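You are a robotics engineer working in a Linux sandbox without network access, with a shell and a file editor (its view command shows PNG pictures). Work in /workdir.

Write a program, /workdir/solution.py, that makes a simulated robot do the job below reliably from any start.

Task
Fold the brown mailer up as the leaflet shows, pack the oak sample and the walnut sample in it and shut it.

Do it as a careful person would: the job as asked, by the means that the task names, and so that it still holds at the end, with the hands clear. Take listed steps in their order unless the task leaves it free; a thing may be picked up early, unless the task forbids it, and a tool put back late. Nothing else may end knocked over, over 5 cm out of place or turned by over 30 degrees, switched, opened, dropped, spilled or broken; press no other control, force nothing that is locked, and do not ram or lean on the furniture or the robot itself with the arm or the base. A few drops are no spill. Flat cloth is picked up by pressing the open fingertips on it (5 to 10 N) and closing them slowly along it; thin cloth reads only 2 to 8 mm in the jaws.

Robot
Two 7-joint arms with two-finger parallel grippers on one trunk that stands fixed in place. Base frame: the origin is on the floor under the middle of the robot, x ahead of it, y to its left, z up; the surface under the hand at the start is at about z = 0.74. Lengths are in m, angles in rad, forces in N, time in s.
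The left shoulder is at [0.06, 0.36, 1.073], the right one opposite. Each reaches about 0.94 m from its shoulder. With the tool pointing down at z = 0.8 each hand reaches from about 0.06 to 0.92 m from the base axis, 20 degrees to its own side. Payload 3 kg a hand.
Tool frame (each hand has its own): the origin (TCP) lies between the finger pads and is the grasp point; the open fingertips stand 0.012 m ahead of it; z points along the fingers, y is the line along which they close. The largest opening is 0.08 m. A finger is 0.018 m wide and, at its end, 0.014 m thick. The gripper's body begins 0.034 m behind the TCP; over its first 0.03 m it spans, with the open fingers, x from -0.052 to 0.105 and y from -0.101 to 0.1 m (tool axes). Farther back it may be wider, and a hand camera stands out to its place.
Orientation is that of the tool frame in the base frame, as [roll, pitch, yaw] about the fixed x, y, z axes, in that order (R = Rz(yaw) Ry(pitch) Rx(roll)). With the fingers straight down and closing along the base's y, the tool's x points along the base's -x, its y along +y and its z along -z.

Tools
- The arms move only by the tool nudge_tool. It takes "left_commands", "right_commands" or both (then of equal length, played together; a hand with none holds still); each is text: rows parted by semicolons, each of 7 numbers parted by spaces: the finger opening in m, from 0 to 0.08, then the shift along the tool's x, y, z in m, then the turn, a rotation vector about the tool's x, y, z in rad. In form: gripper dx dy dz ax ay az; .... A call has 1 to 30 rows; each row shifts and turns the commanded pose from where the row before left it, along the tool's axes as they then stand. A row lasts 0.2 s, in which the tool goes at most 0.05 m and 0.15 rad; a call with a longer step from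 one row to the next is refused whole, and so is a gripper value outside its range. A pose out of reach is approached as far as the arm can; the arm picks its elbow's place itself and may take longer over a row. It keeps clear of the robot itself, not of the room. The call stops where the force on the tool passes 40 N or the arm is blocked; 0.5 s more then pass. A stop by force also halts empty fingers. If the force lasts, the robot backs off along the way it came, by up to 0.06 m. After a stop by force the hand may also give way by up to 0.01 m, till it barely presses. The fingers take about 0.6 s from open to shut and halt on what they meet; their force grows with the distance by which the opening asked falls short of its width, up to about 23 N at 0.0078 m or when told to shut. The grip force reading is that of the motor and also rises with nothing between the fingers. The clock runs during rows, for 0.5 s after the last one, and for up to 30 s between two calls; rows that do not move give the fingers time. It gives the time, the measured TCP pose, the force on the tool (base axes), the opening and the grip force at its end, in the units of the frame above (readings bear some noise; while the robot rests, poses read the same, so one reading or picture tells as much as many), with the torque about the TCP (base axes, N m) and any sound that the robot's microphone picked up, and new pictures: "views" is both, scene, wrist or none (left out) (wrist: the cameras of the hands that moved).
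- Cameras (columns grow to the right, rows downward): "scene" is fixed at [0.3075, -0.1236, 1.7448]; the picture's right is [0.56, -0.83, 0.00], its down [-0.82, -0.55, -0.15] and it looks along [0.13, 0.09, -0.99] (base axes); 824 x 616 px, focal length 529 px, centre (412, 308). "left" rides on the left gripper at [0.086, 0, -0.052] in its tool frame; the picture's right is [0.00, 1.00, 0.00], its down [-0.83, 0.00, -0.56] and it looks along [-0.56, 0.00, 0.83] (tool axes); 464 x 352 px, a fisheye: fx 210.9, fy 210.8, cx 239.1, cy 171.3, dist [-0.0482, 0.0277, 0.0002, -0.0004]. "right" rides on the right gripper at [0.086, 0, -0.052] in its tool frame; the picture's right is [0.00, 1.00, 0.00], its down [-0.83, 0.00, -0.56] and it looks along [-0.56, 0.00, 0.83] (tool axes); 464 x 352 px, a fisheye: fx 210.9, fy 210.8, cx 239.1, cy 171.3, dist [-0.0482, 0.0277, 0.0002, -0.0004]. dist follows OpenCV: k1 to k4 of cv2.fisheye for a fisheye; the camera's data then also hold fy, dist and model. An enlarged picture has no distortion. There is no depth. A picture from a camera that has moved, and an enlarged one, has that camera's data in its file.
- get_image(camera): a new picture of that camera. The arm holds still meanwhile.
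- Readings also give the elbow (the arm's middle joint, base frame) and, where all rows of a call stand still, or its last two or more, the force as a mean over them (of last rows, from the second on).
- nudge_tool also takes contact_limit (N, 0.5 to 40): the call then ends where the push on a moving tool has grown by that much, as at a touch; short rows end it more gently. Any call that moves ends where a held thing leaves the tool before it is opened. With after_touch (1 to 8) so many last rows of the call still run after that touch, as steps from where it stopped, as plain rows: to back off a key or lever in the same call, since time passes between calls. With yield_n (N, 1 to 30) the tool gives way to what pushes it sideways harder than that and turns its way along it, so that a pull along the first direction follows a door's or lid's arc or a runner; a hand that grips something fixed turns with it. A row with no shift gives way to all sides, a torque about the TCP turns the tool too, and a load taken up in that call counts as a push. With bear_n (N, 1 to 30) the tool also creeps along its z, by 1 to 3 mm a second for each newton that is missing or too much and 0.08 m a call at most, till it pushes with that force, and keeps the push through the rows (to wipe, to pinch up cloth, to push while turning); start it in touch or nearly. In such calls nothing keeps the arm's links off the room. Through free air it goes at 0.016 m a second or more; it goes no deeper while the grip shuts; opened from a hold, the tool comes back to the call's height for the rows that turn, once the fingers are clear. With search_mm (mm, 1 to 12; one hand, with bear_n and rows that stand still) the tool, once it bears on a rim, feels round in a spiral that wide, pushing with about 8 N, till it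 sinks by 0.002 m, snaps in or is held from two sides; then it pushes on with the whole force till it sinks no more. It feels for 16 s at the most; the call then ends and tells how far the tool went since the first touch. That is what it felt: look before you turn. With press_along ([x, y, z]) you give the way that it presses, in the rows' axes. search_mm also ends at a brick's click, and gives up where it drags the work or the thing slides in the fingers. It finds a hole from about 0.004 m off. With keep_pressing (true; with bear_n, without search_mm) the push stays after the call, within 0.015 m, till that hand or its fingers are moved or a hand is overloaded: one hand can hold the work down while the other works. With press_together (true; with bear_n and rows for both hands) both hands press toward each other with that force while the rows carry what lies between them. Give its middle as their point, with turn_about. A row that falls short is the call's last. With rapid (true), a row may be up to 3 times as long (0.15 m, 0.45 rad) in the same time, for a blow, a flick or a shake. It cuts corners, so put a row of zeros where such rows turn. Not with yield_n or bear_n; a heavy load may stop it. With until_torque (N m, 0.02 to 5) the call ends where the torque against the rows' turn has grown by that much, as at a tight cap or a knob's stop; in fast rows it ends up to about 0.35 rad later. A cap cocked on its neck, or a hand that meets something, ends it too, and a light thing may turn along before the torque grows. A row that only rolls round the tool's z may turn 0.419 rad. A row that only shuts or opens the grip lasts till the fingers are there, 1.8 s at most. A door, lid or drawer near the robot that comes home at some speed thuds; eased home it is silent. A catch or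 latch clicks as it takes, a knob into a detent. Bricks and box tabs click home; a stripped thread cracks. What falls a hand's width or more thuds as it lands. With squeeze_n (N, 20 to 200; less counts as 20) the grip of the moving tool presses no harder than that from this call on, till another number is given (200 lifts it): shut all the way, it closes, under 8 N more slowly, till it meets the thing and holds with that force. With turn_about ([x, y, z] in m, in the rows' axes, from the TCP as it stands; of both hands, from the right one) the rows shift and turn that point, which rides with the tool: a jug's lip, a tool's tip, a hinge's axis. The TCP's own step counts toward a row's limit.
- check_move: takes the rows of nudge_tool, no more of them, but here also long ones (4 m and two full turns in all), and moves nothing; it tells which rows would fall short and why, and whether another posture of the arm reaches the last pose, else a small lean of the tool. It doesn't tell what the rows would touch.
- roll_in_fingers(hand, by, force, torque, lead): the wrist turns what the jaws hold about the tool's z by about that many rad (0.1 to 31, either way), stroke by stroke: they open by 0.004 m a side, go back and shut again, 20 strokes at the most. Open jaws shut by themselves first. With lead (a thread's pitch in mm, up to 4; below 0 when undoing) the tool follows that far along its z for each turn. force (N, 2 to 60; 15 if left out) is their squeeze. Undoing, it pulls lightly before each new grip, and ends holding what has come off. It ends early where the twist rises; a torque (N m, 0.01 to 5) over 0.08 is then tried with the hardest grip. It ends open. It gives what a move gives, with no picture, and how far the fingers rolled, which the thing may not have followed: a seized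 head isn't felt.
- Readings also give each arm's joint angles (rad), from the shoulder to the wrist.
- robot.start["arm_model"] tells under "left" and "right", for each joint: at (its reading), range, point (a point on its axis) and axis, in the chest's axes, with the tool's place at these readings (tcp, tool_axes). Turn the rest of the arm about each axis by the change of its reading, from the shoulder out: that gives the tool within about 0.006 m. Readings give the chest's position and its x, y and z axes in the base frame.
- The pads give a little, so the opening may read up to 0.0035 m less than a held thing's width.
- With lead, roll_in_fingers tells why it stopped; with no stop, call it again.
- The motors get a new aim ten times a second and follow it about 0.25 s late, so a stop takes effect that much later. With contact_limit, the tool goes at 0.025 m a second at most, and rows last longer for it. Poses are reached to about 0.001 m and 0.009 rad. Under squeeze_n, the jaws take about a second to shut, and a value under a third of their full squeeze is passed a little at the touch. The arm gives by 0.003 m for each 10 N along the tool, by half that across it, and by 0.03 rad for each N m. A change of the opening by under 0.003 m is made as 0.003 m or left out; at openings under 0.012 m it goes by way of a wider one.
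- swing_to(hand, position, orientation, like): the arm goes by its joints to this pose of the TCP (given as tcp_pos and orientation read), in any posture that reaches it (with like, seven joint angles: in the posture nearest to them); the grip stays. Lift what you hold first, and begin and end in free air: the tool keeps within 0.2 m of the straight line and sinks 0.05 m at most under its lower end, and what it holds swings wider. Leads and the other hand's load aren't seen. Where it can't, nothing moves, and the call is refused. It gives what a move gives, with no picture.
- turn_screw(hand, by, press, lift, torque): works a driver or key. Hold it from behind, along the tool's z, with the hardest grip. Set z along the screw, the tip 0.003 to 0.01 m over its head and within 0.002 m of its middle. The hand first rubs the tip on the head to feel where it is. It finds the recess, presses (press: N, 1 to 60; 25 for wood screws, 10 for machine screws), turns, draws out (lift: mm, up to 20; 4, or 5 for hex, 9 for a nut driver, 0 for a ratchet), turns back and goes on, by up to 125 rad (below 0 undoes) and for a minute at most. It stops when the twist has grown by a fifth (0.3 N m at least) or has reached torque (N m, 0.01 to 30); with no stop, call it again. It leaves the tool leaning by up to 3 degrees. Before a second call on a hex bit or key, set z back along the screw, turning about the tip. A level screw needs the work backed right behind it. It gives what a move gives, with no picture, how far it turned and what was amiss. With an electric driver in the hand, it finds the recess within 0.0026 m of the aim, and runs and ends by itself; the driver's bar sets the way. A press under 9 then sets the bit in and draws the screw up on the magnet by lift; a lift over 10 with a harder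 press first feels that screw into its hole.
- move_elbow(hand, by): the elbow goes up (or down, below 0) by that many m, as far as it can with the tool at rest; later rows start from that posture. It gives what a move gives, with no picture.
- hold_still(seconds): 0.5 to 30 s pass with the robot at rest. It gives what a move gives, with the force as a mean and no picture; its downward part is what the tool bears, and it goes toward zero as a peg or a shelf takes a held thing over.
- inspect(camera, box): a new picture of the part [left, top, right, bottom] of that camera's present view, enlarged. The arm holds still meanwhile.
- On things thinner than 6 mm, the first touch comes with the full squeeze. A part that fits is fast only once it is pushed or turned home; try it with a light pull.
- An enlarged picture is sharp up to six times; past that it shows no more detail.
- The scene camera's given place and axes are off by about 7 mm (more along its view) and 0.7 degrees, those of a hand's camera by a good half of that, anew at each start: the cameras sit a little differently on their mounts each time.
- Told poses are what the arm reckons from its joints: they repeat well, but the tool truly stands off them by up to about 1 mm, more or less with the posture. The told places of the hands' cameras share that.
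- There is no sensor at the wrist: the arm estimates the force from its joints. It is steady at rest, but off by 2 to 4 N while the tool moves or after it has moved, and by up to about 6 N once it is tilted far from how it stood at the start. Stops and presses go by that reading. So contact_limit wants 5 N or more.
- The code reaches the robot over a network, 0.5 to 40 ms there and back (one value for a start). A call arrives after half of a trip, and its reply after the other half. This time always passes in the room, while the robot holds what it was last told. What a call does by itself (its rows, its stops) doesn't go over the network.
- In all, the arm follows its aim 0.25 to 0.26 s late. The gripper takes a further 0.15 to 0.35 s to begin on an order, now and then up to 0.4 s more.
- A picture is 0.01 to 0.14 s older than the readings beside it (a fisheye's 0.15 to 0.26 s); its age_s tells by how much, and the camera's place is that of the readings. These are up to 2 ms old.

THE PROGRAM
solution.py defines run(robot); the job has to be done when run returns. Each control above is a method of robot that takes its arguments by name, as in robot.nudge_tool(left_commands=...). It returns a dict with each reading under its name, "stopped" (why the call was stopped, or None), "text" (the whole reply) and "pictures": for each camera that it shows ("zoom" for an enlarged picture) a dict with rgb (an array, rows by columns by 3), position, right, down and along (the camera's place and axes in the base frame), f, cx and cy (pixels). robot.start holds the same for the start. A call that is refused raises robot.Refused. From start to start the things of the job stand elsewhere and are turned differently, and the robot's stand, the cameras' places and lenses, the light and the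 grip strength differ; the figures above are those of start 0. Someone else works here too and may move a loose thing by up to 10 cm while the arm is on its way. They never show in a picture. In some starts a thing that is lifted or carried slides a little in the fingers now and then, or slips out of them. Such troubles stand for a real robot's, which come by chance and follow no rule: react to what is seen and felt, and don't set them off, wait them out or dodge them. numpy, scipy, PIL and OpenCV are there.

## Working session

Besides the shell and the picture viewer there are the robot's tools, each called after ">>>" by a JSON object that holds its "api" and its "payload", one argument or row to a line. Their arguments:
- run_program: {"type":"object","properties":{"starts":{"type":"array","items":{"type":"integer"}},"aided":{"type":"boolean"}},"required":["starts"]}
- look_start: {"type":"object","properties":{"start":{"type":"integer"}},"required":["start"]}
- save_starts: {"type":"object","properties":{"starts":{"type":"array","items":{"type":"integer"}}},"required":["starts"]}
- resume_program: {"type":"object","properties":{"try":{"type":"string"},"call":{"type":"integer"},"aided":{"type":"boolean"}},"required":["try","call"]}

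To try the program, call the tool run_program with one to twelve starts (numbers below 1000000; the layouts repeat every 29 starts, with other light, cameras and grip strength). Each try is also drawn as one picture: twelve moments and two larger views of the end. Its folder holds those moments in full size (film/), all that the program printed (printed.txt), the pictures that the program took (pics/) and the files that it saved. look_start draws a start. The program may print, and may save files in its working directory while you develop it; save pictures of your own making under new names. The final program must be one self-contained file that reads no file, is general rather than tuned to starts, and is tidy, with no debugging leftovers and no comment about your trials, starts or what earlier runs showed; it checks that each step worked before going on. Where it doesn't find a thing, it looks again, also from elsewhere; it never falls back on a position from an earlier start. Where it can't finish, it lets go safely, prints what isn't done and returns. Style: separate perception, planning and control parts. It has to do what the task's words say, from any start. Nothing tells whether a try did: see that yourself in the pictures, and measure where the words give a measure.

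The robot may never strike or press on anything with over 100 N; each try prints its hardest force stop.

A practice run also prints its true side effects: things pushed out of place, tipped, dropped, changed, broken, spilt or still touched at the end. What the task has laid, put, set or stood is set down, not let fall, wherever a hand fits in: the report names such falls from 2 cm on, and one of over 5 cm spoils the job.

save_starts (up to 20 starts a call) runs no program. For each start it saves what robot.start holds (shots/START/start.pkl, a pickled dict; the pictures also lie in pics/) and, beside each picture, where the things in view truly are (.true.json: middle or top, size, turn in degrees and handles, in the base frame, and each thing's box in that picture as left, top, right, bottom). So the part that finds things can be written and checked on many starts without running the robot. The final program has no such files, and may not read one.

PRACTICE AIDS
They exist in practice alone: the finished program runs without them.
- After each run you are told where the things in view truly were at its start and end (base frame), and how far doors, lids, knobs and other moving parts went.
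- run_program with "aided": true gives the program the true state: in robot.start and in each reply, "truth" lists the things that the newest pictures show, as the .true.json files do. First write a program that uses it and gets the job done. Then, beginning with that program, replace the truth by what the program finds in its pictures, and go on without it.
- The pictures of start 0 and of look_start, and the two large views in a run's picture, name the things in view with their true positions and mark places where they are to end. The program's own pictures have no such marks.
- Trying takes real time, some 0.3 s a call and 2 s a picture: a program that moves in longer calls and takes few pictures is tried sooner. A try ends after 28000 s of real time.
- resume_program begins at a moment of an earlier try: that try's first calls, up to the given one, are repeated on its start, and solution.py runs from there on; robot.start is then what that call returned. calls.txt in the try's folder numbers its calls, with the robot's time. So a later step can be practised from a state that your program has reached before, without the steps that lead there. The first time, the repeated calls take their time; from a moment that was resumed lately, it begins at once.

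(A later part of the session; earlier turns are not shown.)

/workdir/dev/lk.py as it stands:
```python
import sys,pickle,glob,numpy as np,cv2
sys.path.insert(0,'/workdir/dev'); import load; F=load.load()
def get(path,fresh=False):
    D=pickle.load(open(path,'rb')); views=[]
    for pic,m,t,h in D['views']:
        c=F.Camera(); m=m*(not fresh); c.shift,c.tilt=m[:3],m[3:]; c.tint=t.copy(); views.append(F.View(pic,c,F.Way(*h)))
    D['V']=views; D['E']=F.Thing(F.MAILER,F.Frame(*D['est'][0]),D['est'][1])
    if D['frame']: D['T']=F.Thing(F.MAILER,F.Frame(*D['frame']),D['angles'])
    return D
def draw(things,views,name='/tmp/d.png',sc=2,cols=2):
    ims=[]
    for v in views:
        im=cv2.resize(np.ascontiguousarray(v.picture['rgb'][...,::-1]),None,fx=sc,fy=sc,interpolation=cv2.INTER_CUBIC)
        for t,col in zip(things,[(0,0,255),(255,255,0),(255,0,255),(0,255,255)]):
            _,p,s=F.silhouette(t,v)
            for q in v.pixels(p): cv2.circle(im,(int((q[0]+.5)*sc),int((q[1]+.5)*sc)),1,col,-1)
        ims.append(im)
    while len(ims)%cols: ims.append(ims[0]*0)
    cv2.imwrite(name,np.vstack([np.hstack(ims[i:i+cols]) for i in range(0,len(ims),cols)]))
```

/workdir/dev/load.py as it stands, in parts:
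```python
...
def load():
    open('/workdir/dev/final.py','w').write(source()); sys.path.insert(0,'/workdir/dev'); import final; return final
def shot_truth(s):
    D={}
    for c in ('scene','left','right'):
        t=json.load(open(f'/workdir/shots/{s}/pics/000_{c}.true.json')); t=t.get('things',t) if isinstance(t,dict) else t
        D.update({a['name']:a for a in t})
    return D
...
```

```bash
cd /workdir; cut -c1-230 runs/090_start11/printed.txt | head -150
```

```text
   follow 130 True sup 0.82 err [-0.  -0.6 -0.1] -0.1
   follow 146 True sup 0.97 err [-1.9 -0.2 -0.1] 0.2
   read front wall 82 true 82.2 
   follow 146 True sup 0.97 err [-1.8 -0.2 -0.1] 0.2
fold the front wall n146 t216 real111 True at [480.7 143.2 -86.3] err [-1.8 -0.2 -0.1] 0.2 | fw=82
   follow 152 True sup 0.90 err [-0.1  0.8 -0.1] 0.2
   follow 163 True sup 0.97 err [-0.2  0.5 -0.1] 0.3
   read tuck flap 17 true 17.2 
   follow 163 True sup 0.97 err [-0.2  0.5 -0.1] 0.3
raise the tuck flap's edge n163 t244 real168 True at [483.4 140.2 -85.7] err [-0.2  0.5 -0.1] 0.3 | fw=82 tf=17
   follow 169 True sup 0.90 err [-0.2  0.2 -0.1] 0.1
   follow 189 True sup 0.84 err [-1.3  1.1 -0.1] 0.3
   read back wall 85 true 84.4 (old)
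   follow 189 True sup 0.84 err [-1.3  1.1 -0.1] 0.3
fold the back wall n189 t310 real354 True at [483.2 141.4 -85.7] err [-1.3  1.1 -0.1] 0.3 | bw=84 fw=82 lid=12 tf=2
   follow 194 True sup 0.78 err [-1.2 -0.  -0.1] 0.2
   follow 203 True sup 0.77 err [-1.4 -0.2 -0.1] 0.1
   follow 209 True sup 0.77 err [ 0.3  0.3 -0.1] 0.4
   follow 223 True sup 0.72 err [ 0.6 -1.1 -0.1] 0.8
   read right back ear 83 true 82.8 
   read right front ear 84 true 83.7 
   follow 223 True sup 0.72 err [ 0.6 -1.1 -0.1] 0.8
fold the right ears n223 t382 real524 True at [518.7  58.4 -91.4] err [ 0.6 -1.1 -0.1] 0.8 | bw=77 fw=80 lid=11 rbe=83 rfe=84 tf=2
   follow 229 True sup 0.74 err [-0.2 -0.  -0.1] 0.2
   follow 243 True sup 0.72 err [-1.1  0.2 -0.1] 0.0
   read left back ear 83 true 83.1 
   read left front ear 84 true 83.6 
   follow 243 True sup 0.72 err [-1.1  0.2 -0.1] 0.0
fold the left ears n243 t430 real641 True at [519.8  60.3 -92.3] err [-1.1  0.2 -0.1] 0.0 | bw=77 fw=83 lbe=83 lfe=84 lid=11 rbe=83 rfe=84 tf=2
   follow 249 True sup 0.72 err [ 1.1  1.4 -0.1] 0.3
   read right outer wall 71 true 70.8 
Could not roll the right wall in: the tabs did not click
   read right outer wall 90 true 89.6 
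   read right wall top 78 true 78.3 
   read right inner wall 101 true 100.9 
   follow 297 True sup 0.83 err [ 1.2  0.7 -0.1] 0.0
   read right outer wall 90 true 89.6 
   note 323 heard: click, click
   follow 332 True sup 0.96 err [-0.3 -1.8 -0.1] 0.1
   follow 332 True sup 0.96 err [-0.3 -1.8 -0.1] 0.1
roll the right wall in n332 t597 real1300 True at [524.3  61.1 -91.2] err [-0.3 -1.8 -0.1] 0.1 | bw=88 fw=89 lbe=83 lfe=84 lid=9 rbe=90 rfe=90 riw=100 row=90 rwt=80 rw=1 tf=2
   follow 338 True sup 0.88 err [-2.8  0.6 -0.1] 0.2
   read left outer wall 70 true 69.8 
   note 360 heard: click, click
   follow 369 True sup 0.84 err [-2.9  0.2 -0.1] 0.2
   follow 369 True sup 0.84 err [-2.9  0.2 -0.1] 0.2
roll the left wall in n369 t665 real1535 True at [526.6  64.6 -90.7] err [-2.9  0.2 -0.1] 0.2 | bw=89 fw=89 lbe=90 lfe=90 liw=99 low=90 lwt=80 lid=8 rbe=90 rfe=90 riw=100 row=90 rwt=80 rw=1 tf=1
   sample 374 True sup 0.94 oak [2.2 1. ] 0.2
   sample 374 True sup 0.73 wal [2.4 1.8] -0.3
   sample 378 True sup 0.87 wal [ 2.  -0.7] 0.6
   sample 381 True sup 0.86 wal [ 1.8 -0.6] 0.9
   sample 384 True sup 0.85 wal [1.3 0.2] 0.7
   follow 392 True sup 0.94 err [ 0.4 -0.2 -0.1] 0.5
Could not pack the first sample: the mailer has moved
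   follow 405 True sup 0.94 err [-1.3 -0.1 -0.1] 0.2
   follow 414 True sup 0.96 err [-2.2 -0.1 -0.1] 0.2
   sample 418 True sup 0.90 oak [2.3 0.9] 0.4
   sample 418 False sup 0.26 wal [159.  404.3] 0.3
   sample 418 True sup 0.84 wal [1.4 0.9] 0.5
   sample 422 True sup 0.88 wal [ 1.8 -0.7] 0.7
   sample 425 True sup 0.85 wal [ 1.7 -0.6] 0.8
   sample 428 True sup 0.85 wal [1.4 0.2] 0.6
   follow 436 True sup 0.95 err [-0.6 -0.5 -0.1] 0.5
   follow 445 True sup 0.97 err [-0.3  0.  -0.1] 0.4
   follow 445 True sup 0.97 err [-0.3  0.  -0.1] 0.4
pack the first sample n445 t751 real1691 True at [514.2  58.9 -92.2] err [-0.3  0.  -0.1] 0.4 | bw=91 fw=90 lbe=90 lfe=90 liw=99 low=90 lwt=80 lid=11 rbe=90 rfe=90 riw=100 row=90 rwt=80 rw=1 tf=2
   sample 449 True sup 0.94 oak [2.1 0.8] 0.3
   sample 453 True sup 0.88 oak [1.9 0.3] 0.2
   sample 456 True sup 0.88 oak [1.6 0.2] 0.2
   sample 459 True sup 0.87 oak [1.5 0.5] -0.1
   follow 467 True sup 0.95 err [-0.5 -0.4 -0.1] 0.5
   follow 476 True sup 0.96 err [-0.8 -0.1 -0.1] 0.5
   follow 476 True sup 0.96 err [-0.8 -0.1 -0.1] 0.5
pack the second sample n476 t783 real1740 True at [514.7  59.  -92. ] err [-0.8 -0.1 -0.1] 0.5 | bw=91 fw=90 lbe=90 lfe=90 liw=99 low=90 lwt=80 lid=11 rbe=90 rfe=90 riw=100 row=90 rwt=80 rw=1 tf=2
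   follow 482 True sup 0.89 err [ 0.4 -0.7 -0.1] 0.0
   follow 496 True sup 0.94 err [ 0.1  0.3 -0.1] -0.1
   read right wing 88 true 88.4 
   follow 496 True sup 0.94 err [ 0.1  0.3 -0.1] -0.1
fold the right wing n496 t828 real1872 True at [516.3  58.2 -92.5] err [ 0.1  0.3 -0.1] -0.1 | bw=90 fw=89 lbe=90 lfe=90 liw=99 low=90 lwt=80 lid=9 rbe=90 rfe=90 riw=100 row=90 rwt=80 rw=88 tf=2
   follow 502 True sup 0.83 err [-0.  -0.  -0.1] 0.5
   follow 516 True sup 0.96 err [-3.   0.1 -0.1] 0.4
   read left wing 87 true 86.9 
   follow 516 True sup 0.96 err [-3.   0.1 -0.1] 0.4
fold the left wing n516 t874 real2005 True at [518.3  61.3 -92. ] err [-3.   0.1 -0.1] 0.4 | bw=90 fw=89 lbe=90 lfe=90 liw=99 low=90 lwt=80 lw=87 lid=8 rbe=90 rfe=90 riw=100 row=90 rwt=80 rw=88 tf=2
   follow 522 True sup 0.91 err [-0.5  0.1 -0.1] -0.1
   follow 538 True sup 0.96 err [-1.1 -1.5 -0.1] 0.2
   read lid 91 true 91.3 
   follow 538 True sup 0.96 err [-1.1 -1.5 -0.1] 0.2
shut the lid n538 t926 real2105 True at [514.4  58.6 -91.1] err [-1.1 -1.5 -0.1] 0.2 | bw=91 fw=89 lbe=90 lfe=90 liw=99 low=90 lwt=80 lw=89 lid=91 rbe=90 rfe=90 riw=100 row=90 rwt=80 rw=89 tf=88
The samples are packed and the mailer is shut.
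```

View /workdir/start0/pics/000_scene.png

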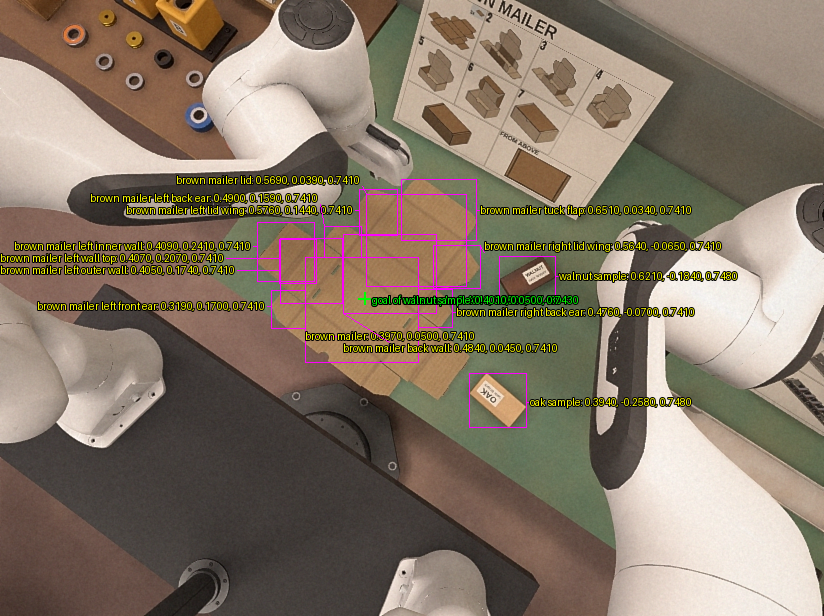

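```bash
cd /workdir; sed -n '140,165p;186,203p' runs/090_start11/calls.txt | cut -c1-200; grep -n "def \|^class " dev/stages.py | head -60
```

```text
140 208.4 s hold_still
141 211.1 s nudge_tool
142 211.8 s nudge_tool
143 215.0 s nudge_tool
144 216.1 s hold_still
145 216.1 s get_image
146 216.1 s get_image
147 219.2 s swing_to
148 221.6 s swing_to
149 225.1 s nudge_tool
150 226.1 s hold_still
151 226.2 s get_image
152 226.2 s get_image
153 228.6 s nudge_tool
154 229.5 s nudge_tool
155 231.2 s nudge_tool
156 232.5 s nudge_tool
157 236.2 s nudge_tool
158 238.7 s nudge_tool
159 240.0 s nudge_tool
160 242.7 s nudge_tool
161 243.7 s hold_still
162 243.7 s get_image
163 243.8 s get_image
164 246.0 s swing_to
165 249.9 s swing_to
186 309.2 s nudge_tool
187 310.2 s hold_still
188 310.2 s get_image
189 310.2 s get_image
190 314.1 s swing_to
191 316.2 s nudge_tool
192 317.2 s hold_still
193 317.2 s get_image
194 317.3 s get_image
195 319.1 s nudge_tool
196 320.8 s nudge_tool
197 323.9 s nudge_tool
198 325.6 s nudge_tool
199 326.9 s nudge_tool
200 329.4 s nudge_tool
201 330.4 s hold_still
202 330.4 s get_image
203 330.5 s get_image
5:class Job:
6:    def __init__(s,robot,B=None):
8:    def look(s):
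10:    def st(s,t,*keys,h=None):
18:    def qs(s,t=''):
21:    def mv(s,step=.04,**kw):
25:    def do(s,side,work=None,hold=None,**kw):
31:    def rise(s,z=320,hands=HANDS):
38:    def swing(s,h,w,turn=.8,z=320,at=None):
46:    def enter(s,side,work=None,hold=None,turn=.8):
51:    def hold(s,t): s.g.r=s.robot.hold_still(seconds=t)
52:    def here(s,h):
54:    def drag(s,c,yaw,h='right',n=12):
60:    def front_wall(s,top=148):
72:    def tuck(s):
81:    def back(s,side=-1,top=148):
100:    def front(s,side=1,top=160):
109:    def press(s,h,H,n=24):
115:    def carry(s,c,yaw,turn=.8):
120:    def need(s,ok,t):
122:    def park(s,h):
125:    def ears(s,side,turn=.8):
137:    def sidewall(s,side,first,turn=.8):
157:    def seat(s,side):
169:    def sample(s,name,u,h='right'):
183:    def hold_front(s,side,u,work,tilt=20,turn=.8):
186:    def let_go(s,hh):
189:    def flap(s,side,kind,top):
196:    def flaps(s,wing=140):
200:    def shut(s,h='right',L0=6,a0=60):
209:    def pretuck(s,h='right',top=100):
216:    def pretuck(s,h='right',top=84,turn=.5):
222:    def shut(s,h='right',L0=6,a0=60):
230:    def home(s,side):
233:    def shut(s,h='right',L0=9,du=0,dv=0):
241:    def crease(s,h='right',L0=9,dv=0):
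252:    def shut(s,L0,a0,h='right',a=115,g=35):
260:    def shut(s,h='right',L0=9,dv=0,dz=0):
271:    def shut(s,h='right',L0=9,top=100,a=113,g=36):
287:    def shut(s,h='right',L0=9,top=115,a=114):
303:    def shut(s,h='right',L0=9,top=118,a=115,g=35):
```

```bash
cd /workdir; sed -n '262,292p;310,326p;349,364p' runs/090_start11/calls.txt | cut -c1-220; cat dev/fake.py | head -60
```

```text
262 473.3 s nudge_tool
263 474.4 s hold_still
264 474.4 s get_image
265 476.1 s nudge_tool
266 477.4 s nudge_tool
267 479.3 s nudge_tool
268 481.2 s nudge_tool
269 482.7 s nudge_tool
270 483.6 s nudge_tool
271 484.5 s nudge_tool
272 485.4 s nudge_tool
273 486.4 s nudge_tool
274 489.9 s hold_still
275 493.4 s hold_still
276 496.9 s hold_still
277 497.6 s nudge_tool
278 501.1 s hold_still
279 504.6 s hold_still
280 505.7 s nudge_tool
281 508.7 s nudge_tool
282 509.8 s nudge_tool
283 511.1 s nudge_tool
284 513.7 s nudge_tool
285 515.7 s nudge_tool
286 518.4 s nudge_tool
287 521.4 s swing_to
288 523.4 s swing_to
289 524.4 s hold_still
290 524.4 s get_image
291 524.5 s get_image
292 525.8 s swing_to
310 564.1 s nudge_tool
311 565.1 s hold_still
312 565.1 s get_image
313 566.9 s nudge_tool
314 568.1 s nudge_tool
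315 570.1 s nudge_tool
316 571.8 s nudge_tool
317 573.3 s nudge_tool
318 574.2 s nudge_tool
319 575.1 s nudge_tool
320 576.0 s nudge_tool
321 576.9 s nudge_tool
322 580.4 s hold_still
323 583.9 s hold_still
324 585.0 s nudge_tool
325 587.2 s nudge_tool
326 588.3 s nudge_tool
349 634.2 s get_image
350 636.7 s nudge_tool
351 638.0 s nudge_tool
352 639.9 s nudge_tool
353 641.6 s nudge_tool
354 643.1 s nudge_tool
355 644.1 s nudge_tool
356 645.0 s nudge_tool
357 645.9 s nudge_tool
358 646.8 s nudge_tool
359 650.3 s hold_still
360 651.0 s nudge_tool
361 652.1 s nudge_tool
362 655.4 s nudge_tool
363 656.6 s nudge_tool
364 659.2 s nudge_tool
"""a kinematic stand-in for the robot: reach, joint ends, arm to arm and arm to lid"""
from arm import *
import arm,geo
class Fake:
    class Refused(Exception): pass
    def __init__(s,q=None):
        s.q={h:ARM[h].q0.copy() for h in HANDS} if q is None else {h:np.array(a,float) for h,a in zip(HANDS,q)}
        s.t=0; s.g={h:.08 for h in HANDS}; s.cmd={h:ARM[h].fk(s.q[h])[:2] for h in HANDS}; s.B=None; s.lid=None; s.reset(); s.start=s.reply(); s.calls=0; s.hits={}; s.job=None; s.geo=False
    def reset(s): s.worst={'lim':(9,),'gap':(999,),'lid':(999,),'err':(0,),'trunk':(999,)}
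    def reply(s):
        r={'time':s.t,'stopped':None,'text':'','truth':[]}
        for h in HANDS:
            p,R=ARM[h].fk(s.q[h])[:2]; r.update({h+'_tcp_pos':p,h+'_orientation':Rot.from_matrix(R).as_euler('xyz'),h+'_force':[0,0,0],h+'_ft_torque':[0,0,0],h+'_finger_force':0,h+'_gripper_width':s.g[h],h+'_joint angles':s.q[h].copy()})
        return r
    def check(s):
        if s.geo:
            B=s.job.B; P=geo.panels(s.job.N); Hs=[]
            for h in HANDS:
                p,R=ARM[h].fk(s.q[h])[:2]; H=geo.hand(B.loc(p+R[:,2]*.012),B.R.T@R,s.g[h]*1e3); Hs.append(H)
                for d,i,j in geo.near(H,P,s.geo)+geo.table(H,s.geo):
                    k=(s.calls,h[0],i.rstrip('+-'),j); s.hits[k]=min(d,s.hits.get(k,99))
            for d,i,j in geo.near(*Hs,20): k=(s.calls,'hh',i,j); s.hits[k]=min(d,s.hits.get(k,99))
        C={h:ARM[h].caps(s.q[h]) for h in HANDS}; W=s.worst
        W['gap']=min(W['gap'],gap({k:C['left'][k] for k in ('fore','plate','hub','l6','l7','body')},{k:C['right'][k] for k in ('fore','plate','hub','l6','l7','body')})+(s.calls,))
        for h in HANDS:
            m=np.minimum(s.q[h]-ARM[h].lim[:,0],ARM[h].lim[:,1]-s.q[h]); W['lim']=min(W['lim'],(round(float(m.min()),2),h[0]+str(m.argmin()+1),s.calls))
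            if s.lid is not None:
                for k in ('fore','plate','hub','l6'):
                    a,b,r=C[h][k]; P=(a+np.linspace(0,1,12)[:,None]*(b-a)-s.B.o)@s.B.R*1e3
                    for lo,hi in s.lid:
                        W['lid']=min(W['lid'],(round(np.linalg.norm(np.maximum(np.maximum(lo-P,P-hi),0),axis=1).min()-r*1e3),h[0]+k,s.calls))
    def nudge_tool(s,left_commands=None,right_commands=None,**kw):
        s.calls+=1; rows={h:[np.array(r.split(),float) for r in c.split(';')] for h,c in zip(HANDS,(left_commands,right_commands)) if c}
        n=len(next(iter(rows.values())))
        for i in range(n):
            for h in rows:
                r=rows[h][i]; p,R=s.cmd[h]; s.g[h]=r[0]; k=int(max(1,np.linalg.norm(r[1:4])/.015,np.linalg.norm(r[4:])/.04))
                for t in np.linspace(0,1,k+1)[1:]:
                    c=(p+R@r[1:4]*t,R@Rot.from_rotvec(r[4:]*t).as_matrix()); s.q[h],e=ARM[h].ik(*c,s.q[h],n=6)
                s.cmd[h]=c; s.worst['err']=max(s.worst['err'],(round(e*1e3),h[0],s.calls))
            if i%2==0 or i==n-1: s.check()
        s.t+=.2*n+.5; return s.reply()
    def hold_still(s,seconds): s.calls+=1; s.t+=seconds; return s.reply()
    def swing_to(s,hand,position,orientation,like):
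        s.calls+=1; R=Rot.from_euler('xyz',orientation).as_matrix(); like=np.array(like)
        s.q[hand],e=ARM[hand].ik(np.array(position),R,like,lambda q:.5*(like-q)); s.cmd[hand]=(np.array(position),R); s.t+=3; s.worst['err']=max(s.worst['err'],(round(e*1e3),hand[0],s.calls)); return s.reply()
LID_UP=[(V(-133,56,0),V(133,70,165)),(V(-77,50,0),V(77,70,228))]
def dry(fn,c,yaw,q=None,lid=None,quiet=True,N=None,lim=0):
    import stages,io,contextlib
    f=Fake(q); f.B=Box(c,yaw); f.lid=lid; j=stages.Job(f,f.B); j.look=lambda:None; j.N=dict(N or {}); f.geo=lim
    with contextlib.redirect_stdout(io.StringIO()) if quiet else contextlib.nullcontext(): fn(j)
    return f
def hits(f,skip=('tip',)):
    o={}
    for (c,h,i,j),d in sorted(f.hits.items()):
        if i not in skip: o.setdefault((c,h),[]).append('%s/%s:%g'%(i,j,d))
    for k,v in o.items(): print(*k,*v)
```

```bash
cd /workdir; cat dev/routes.py; sed -n '/^def hand/,/^def [a-gi-z]/p' dev/geo.py; ls runs | tr '\n' ' ' | cut -c1-400; ls runs/08[4-9]*/look_* | head -30
```

```text
import sys,time; sys.path.insert(0,'/workdir/dev')
from lk import *
sh=np.array([[60,360],[60,-360]])
for s in (map(int,sys.argv[1:]) if len(sys.argv)>1 else range(29)):
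    S=pickle.load(open(f'/workdir/shots/{s}/start.pkl','rb')); T=load.shot_truth(s)
    V=[F.View(S['pictures'][h],F.Camera(),F.hand_pose(S,h)) for h in F.HANDS]
    fr=lambda t:F.Frame(F.vec(*np.array(t['centre'][:2])*1e3,740),t['yaw'])
    m=F.Thing(F.MAILER,fr(T['brown mailer'])); sm=[F.Thing(F.SAMPLE,fr(T[k])) for k in T if 'sample' in k]
    b=F.Bench(V,[m,*sm]); flat=F.choose_place(b,sm,F.FLAT_SITE); p=F.place_of(m.frame); out=[]; t0=time.time()
    for k in range(8):
        off=p-flat
        if np.linalg.norm(off[:2])<15 and abs(F.wrap(off[2]))<4: break
        r=F.choose_route(b,[],p,flat,sh)
        try: c,cam,r=F.choose_stroke(r,sh)
        except F.Trouble as e: out.append('FAIL'); break
        p=r[-1]; out.append('%s'%np.rint(p).astype(int)+'L%.0f'%F.shortfall(b.room,F.BLANK,r,15).max())
    print(s,np.rint(F.place_of(m.frame)).astype(int),'->',flat,*out,'%.1fs'%(time.time()-t0))
def hand(tip,R,g=0):
    t=np.asarray(tip,float)-R[:,2]*12; o={k:c.at(R,t) for k,c in BODY.items()}
    for s,n in ((1,'+'),(-1,'-')):
        for k,d in (('tip',TIP),('dia',DIA),('root',ROOT)): o[k+n]=d[s].at(R,t+R[:,1]*s*g/2)
    return o
def rect(u,v): return [(a,b) for a in u for b in v]
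003_start10 004_start10 005_start10 006_start10 007_start10 008_start10 009_start10 010_start10 011_start10 012_start10 013_start10 014_start10 015_start10 016_start10 017_start10 018_start10 019_start10 020_start7 021_start7 022_start7 023_start7 024_start7 025_start7 026_start7 027_start7 028_start7 029_start0 030_start0 031_start0 032_start0 033_start0 034_start0 035_start0 036_start0 037_start
runs/086_start11/look_006.pkl
runs/086_start11/look_010.pkl
runs/086_start11/look_013.pkl
runs/086_start11/look_016.pkl
runs/086_start11/look_028.pkl
runs/086_start11/look_032.pkl
runs/086_start11/look_035.pkl
runs/086_start11/look_041.pkl
runs/086_start11/look_044.pkl
runs/086_start11/look_049.pkl
runs/086_start11/look_053.pkl
runs/086_start11/look_056.pkl
runs/086_start11/look_059.pkl
runs/086_start11/look_066.pkl
runs/086_start11/look_069.pkl
runs/086_start11/look_074.pkl
runs/086_start11/look_078.pkl
runs/086_start11/look_081.pkl
runs/086_start11/look_084.pkl
runs/086_start11/look_097.pkl
runs/086_start11/look_103.pkl
runs/086_start11/look_111.pkl
runs/086_start11/look_117.pkl
runs/086_start11/look_125.pkl
runs/086_start11/look_131.pkl
runs/086_start11/look_139.pkl
runs/086_start11/look_145.pkl
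runs/086_start11/look_153.pkl
runs/087_start11/look_006.pkl
runs/087_start11/look_014.pkl
```

```bash
cd /workdir; grep -n "BODY" -A6 dev/geo.py | head -30; cat > /tmp/lay.py <<'E'
import sys,time; sys.path.insert(0,'/workdir/dev')
from lk import *
for s in range(29):
    T=load.shot_truth(s)
    print(s,*['%s %s %4.0f |'%(k[:3],np.rint(np.array(T[k]['centre'][:2])*1e3).astype(int),T[k]['yaw']) for k in T if 'sample' in k or k=='brown mailer'])
E
python3 /tmp/lay.py
```

```text
36:BODY={'body':box((-21,21),(-101,101),(-100,-34)),'mid':box((-32,32),(-45,45),(-104,-75)),'cam':box((-15,15),(-22,22),(-14,14)).at(rot(Y,-34),V(90,0,-62)),
37-      'strut':Cv([(x,y,z) for y in (-12,12) for x,z in ((20,-98),(20,-82),(90,-62),(95,-80))]),'bbox':box((-52,-20),(-25,25),(-79,-41)),'l7':cyl(46,(-165,-104)),'l6':cyl(60,(-260,-165))}
38-def hand(tip,R,g=0):
39:    t=np.asarray(tip,float)-R[:,2]*12; o={k:c.at(R,t) for k,c in BODY.items()}
40-    for s,n in ((1,'+'),(-1,'-')):
41-        for k,d in (('tip',TIP),('dia',DIA),('root',ROOT)): o[k+n]=d[s].at(R,t+R[:,1]*s*g/2)
42-    return o
43-def rect(u,v): return [(a,b) for a in u for b in v]
44-EAR=[(90.5,114.5),(116.3,112.7),(141.6,98.3),(141.6,63),(138,58.7),(90.5,58.5)]
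45-WING=[(82.5,119),(89.7,120.7),(96,123),(106.8,130.6),(116,140),(133,165.4),(133,201.3),(82.6,220)]
0 bro [397  50]  -93 | oak [ 394 -258]   83 | wal [ 621 -184]  -27 |
1 bro [459  42]  -97 | oak [ 474 -322]    7 | wal [ 594 -222]  -96 |
2 bro [440 146] -113 | oak [ 383 -144]  -51 | wal [ 632 -129]  123 |
3 bro [575 148] -173 | oak [ 776 -162]   53 | wal [799  10]   55 |
4 bro [438 207] -100 | oak [ 367 -238]   33 | wal [626 -66] -103 |
5 bro [500 191]  -91 | oak [ 518 -194] -164 | wal [715 -66]  160 |
6 bro [532  86]  -64 | oak [ 425 -201]  -39 | wal [ 717 -251]  143 |
7 bro [451 134]   -9 | oak [ 402 -104]   33 | wal [722 -66]  156 |
8 bro [462 221]   -7 | oak [429 -12]  146 | wal [ 481 -163] -159 |
9 bro [515  89] -135 | oak [ 399 -235]   75 | wal [ 525 -225]   -5 |
10 bro [418 173]  -87 | oak [544 -87]  -79 | wal [ 442 -185]  109 |
11 bro [595 181]   25 | oak [459 -56] -164 | wal [655 -41]  -11 |
12 bro [504 187]  122 | oak [ 373 -138]  -80 | wal [ 610 -195]   18 |
13 bro [418  98] -102 | oak [ 418 -187]   -9 | wal [ 632 -148] -121 |
14 bro [436  95]  -50 | oak [ 383 -239]  177 | wal [ 598 -225]  -90 |
15 bro [388 165]  -82 | oak [ 390 -140] -173 | wal [553 -64]   14 |
16 bro [546 172]   41 | oak [ 364 -208]  153 | wal [ 506 -146] -177 |
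17 bro [440  95]  -25 | oak [ 319 -216]  -35 | wal [ 461 -228]   96 |
18 bro [413  91] -121 | oak [ 421 -269]  -90 | wal [ 674 -270]   26 |
19 bro [452 100]  -26 | oak [400 -85]  172 | wal [ 363 -205]  136 |
20 bro [525 232]  -93 | oak [ 421 -160]  110 | wal [618 -53]   91 |
21 bro [447 134]  -69 | oak [ 455 -156] -106 | wal [726 -13]  176 |
22 bro [394  80]  -69 | oak [ 363 -188]   91 | wal [ 572 -227]   92 |
23 bro [440 195]  156 | oak [ 489 -159]   49 | wal [667 -83]   80 |
24 bro [431 191]  -89 | oak [ 421 -183]  -78 | wal [555 -85]   36 |
25 bro [343  92]  -98 | oak [ 347 -199] -169 | wal [ 481 -196]  137 |
26 bro [403 164] -102 | oak [ 389 -181]   69 | wal [571 -81]  158 |
27 bro [437 245]  -61 | oak [ 388 -192] -150 | wal [453 -84] -170 |
28 bro [389  46]  -94 | oak [ 554 -238]  164 | wal [ 504 -154]  174 |
```

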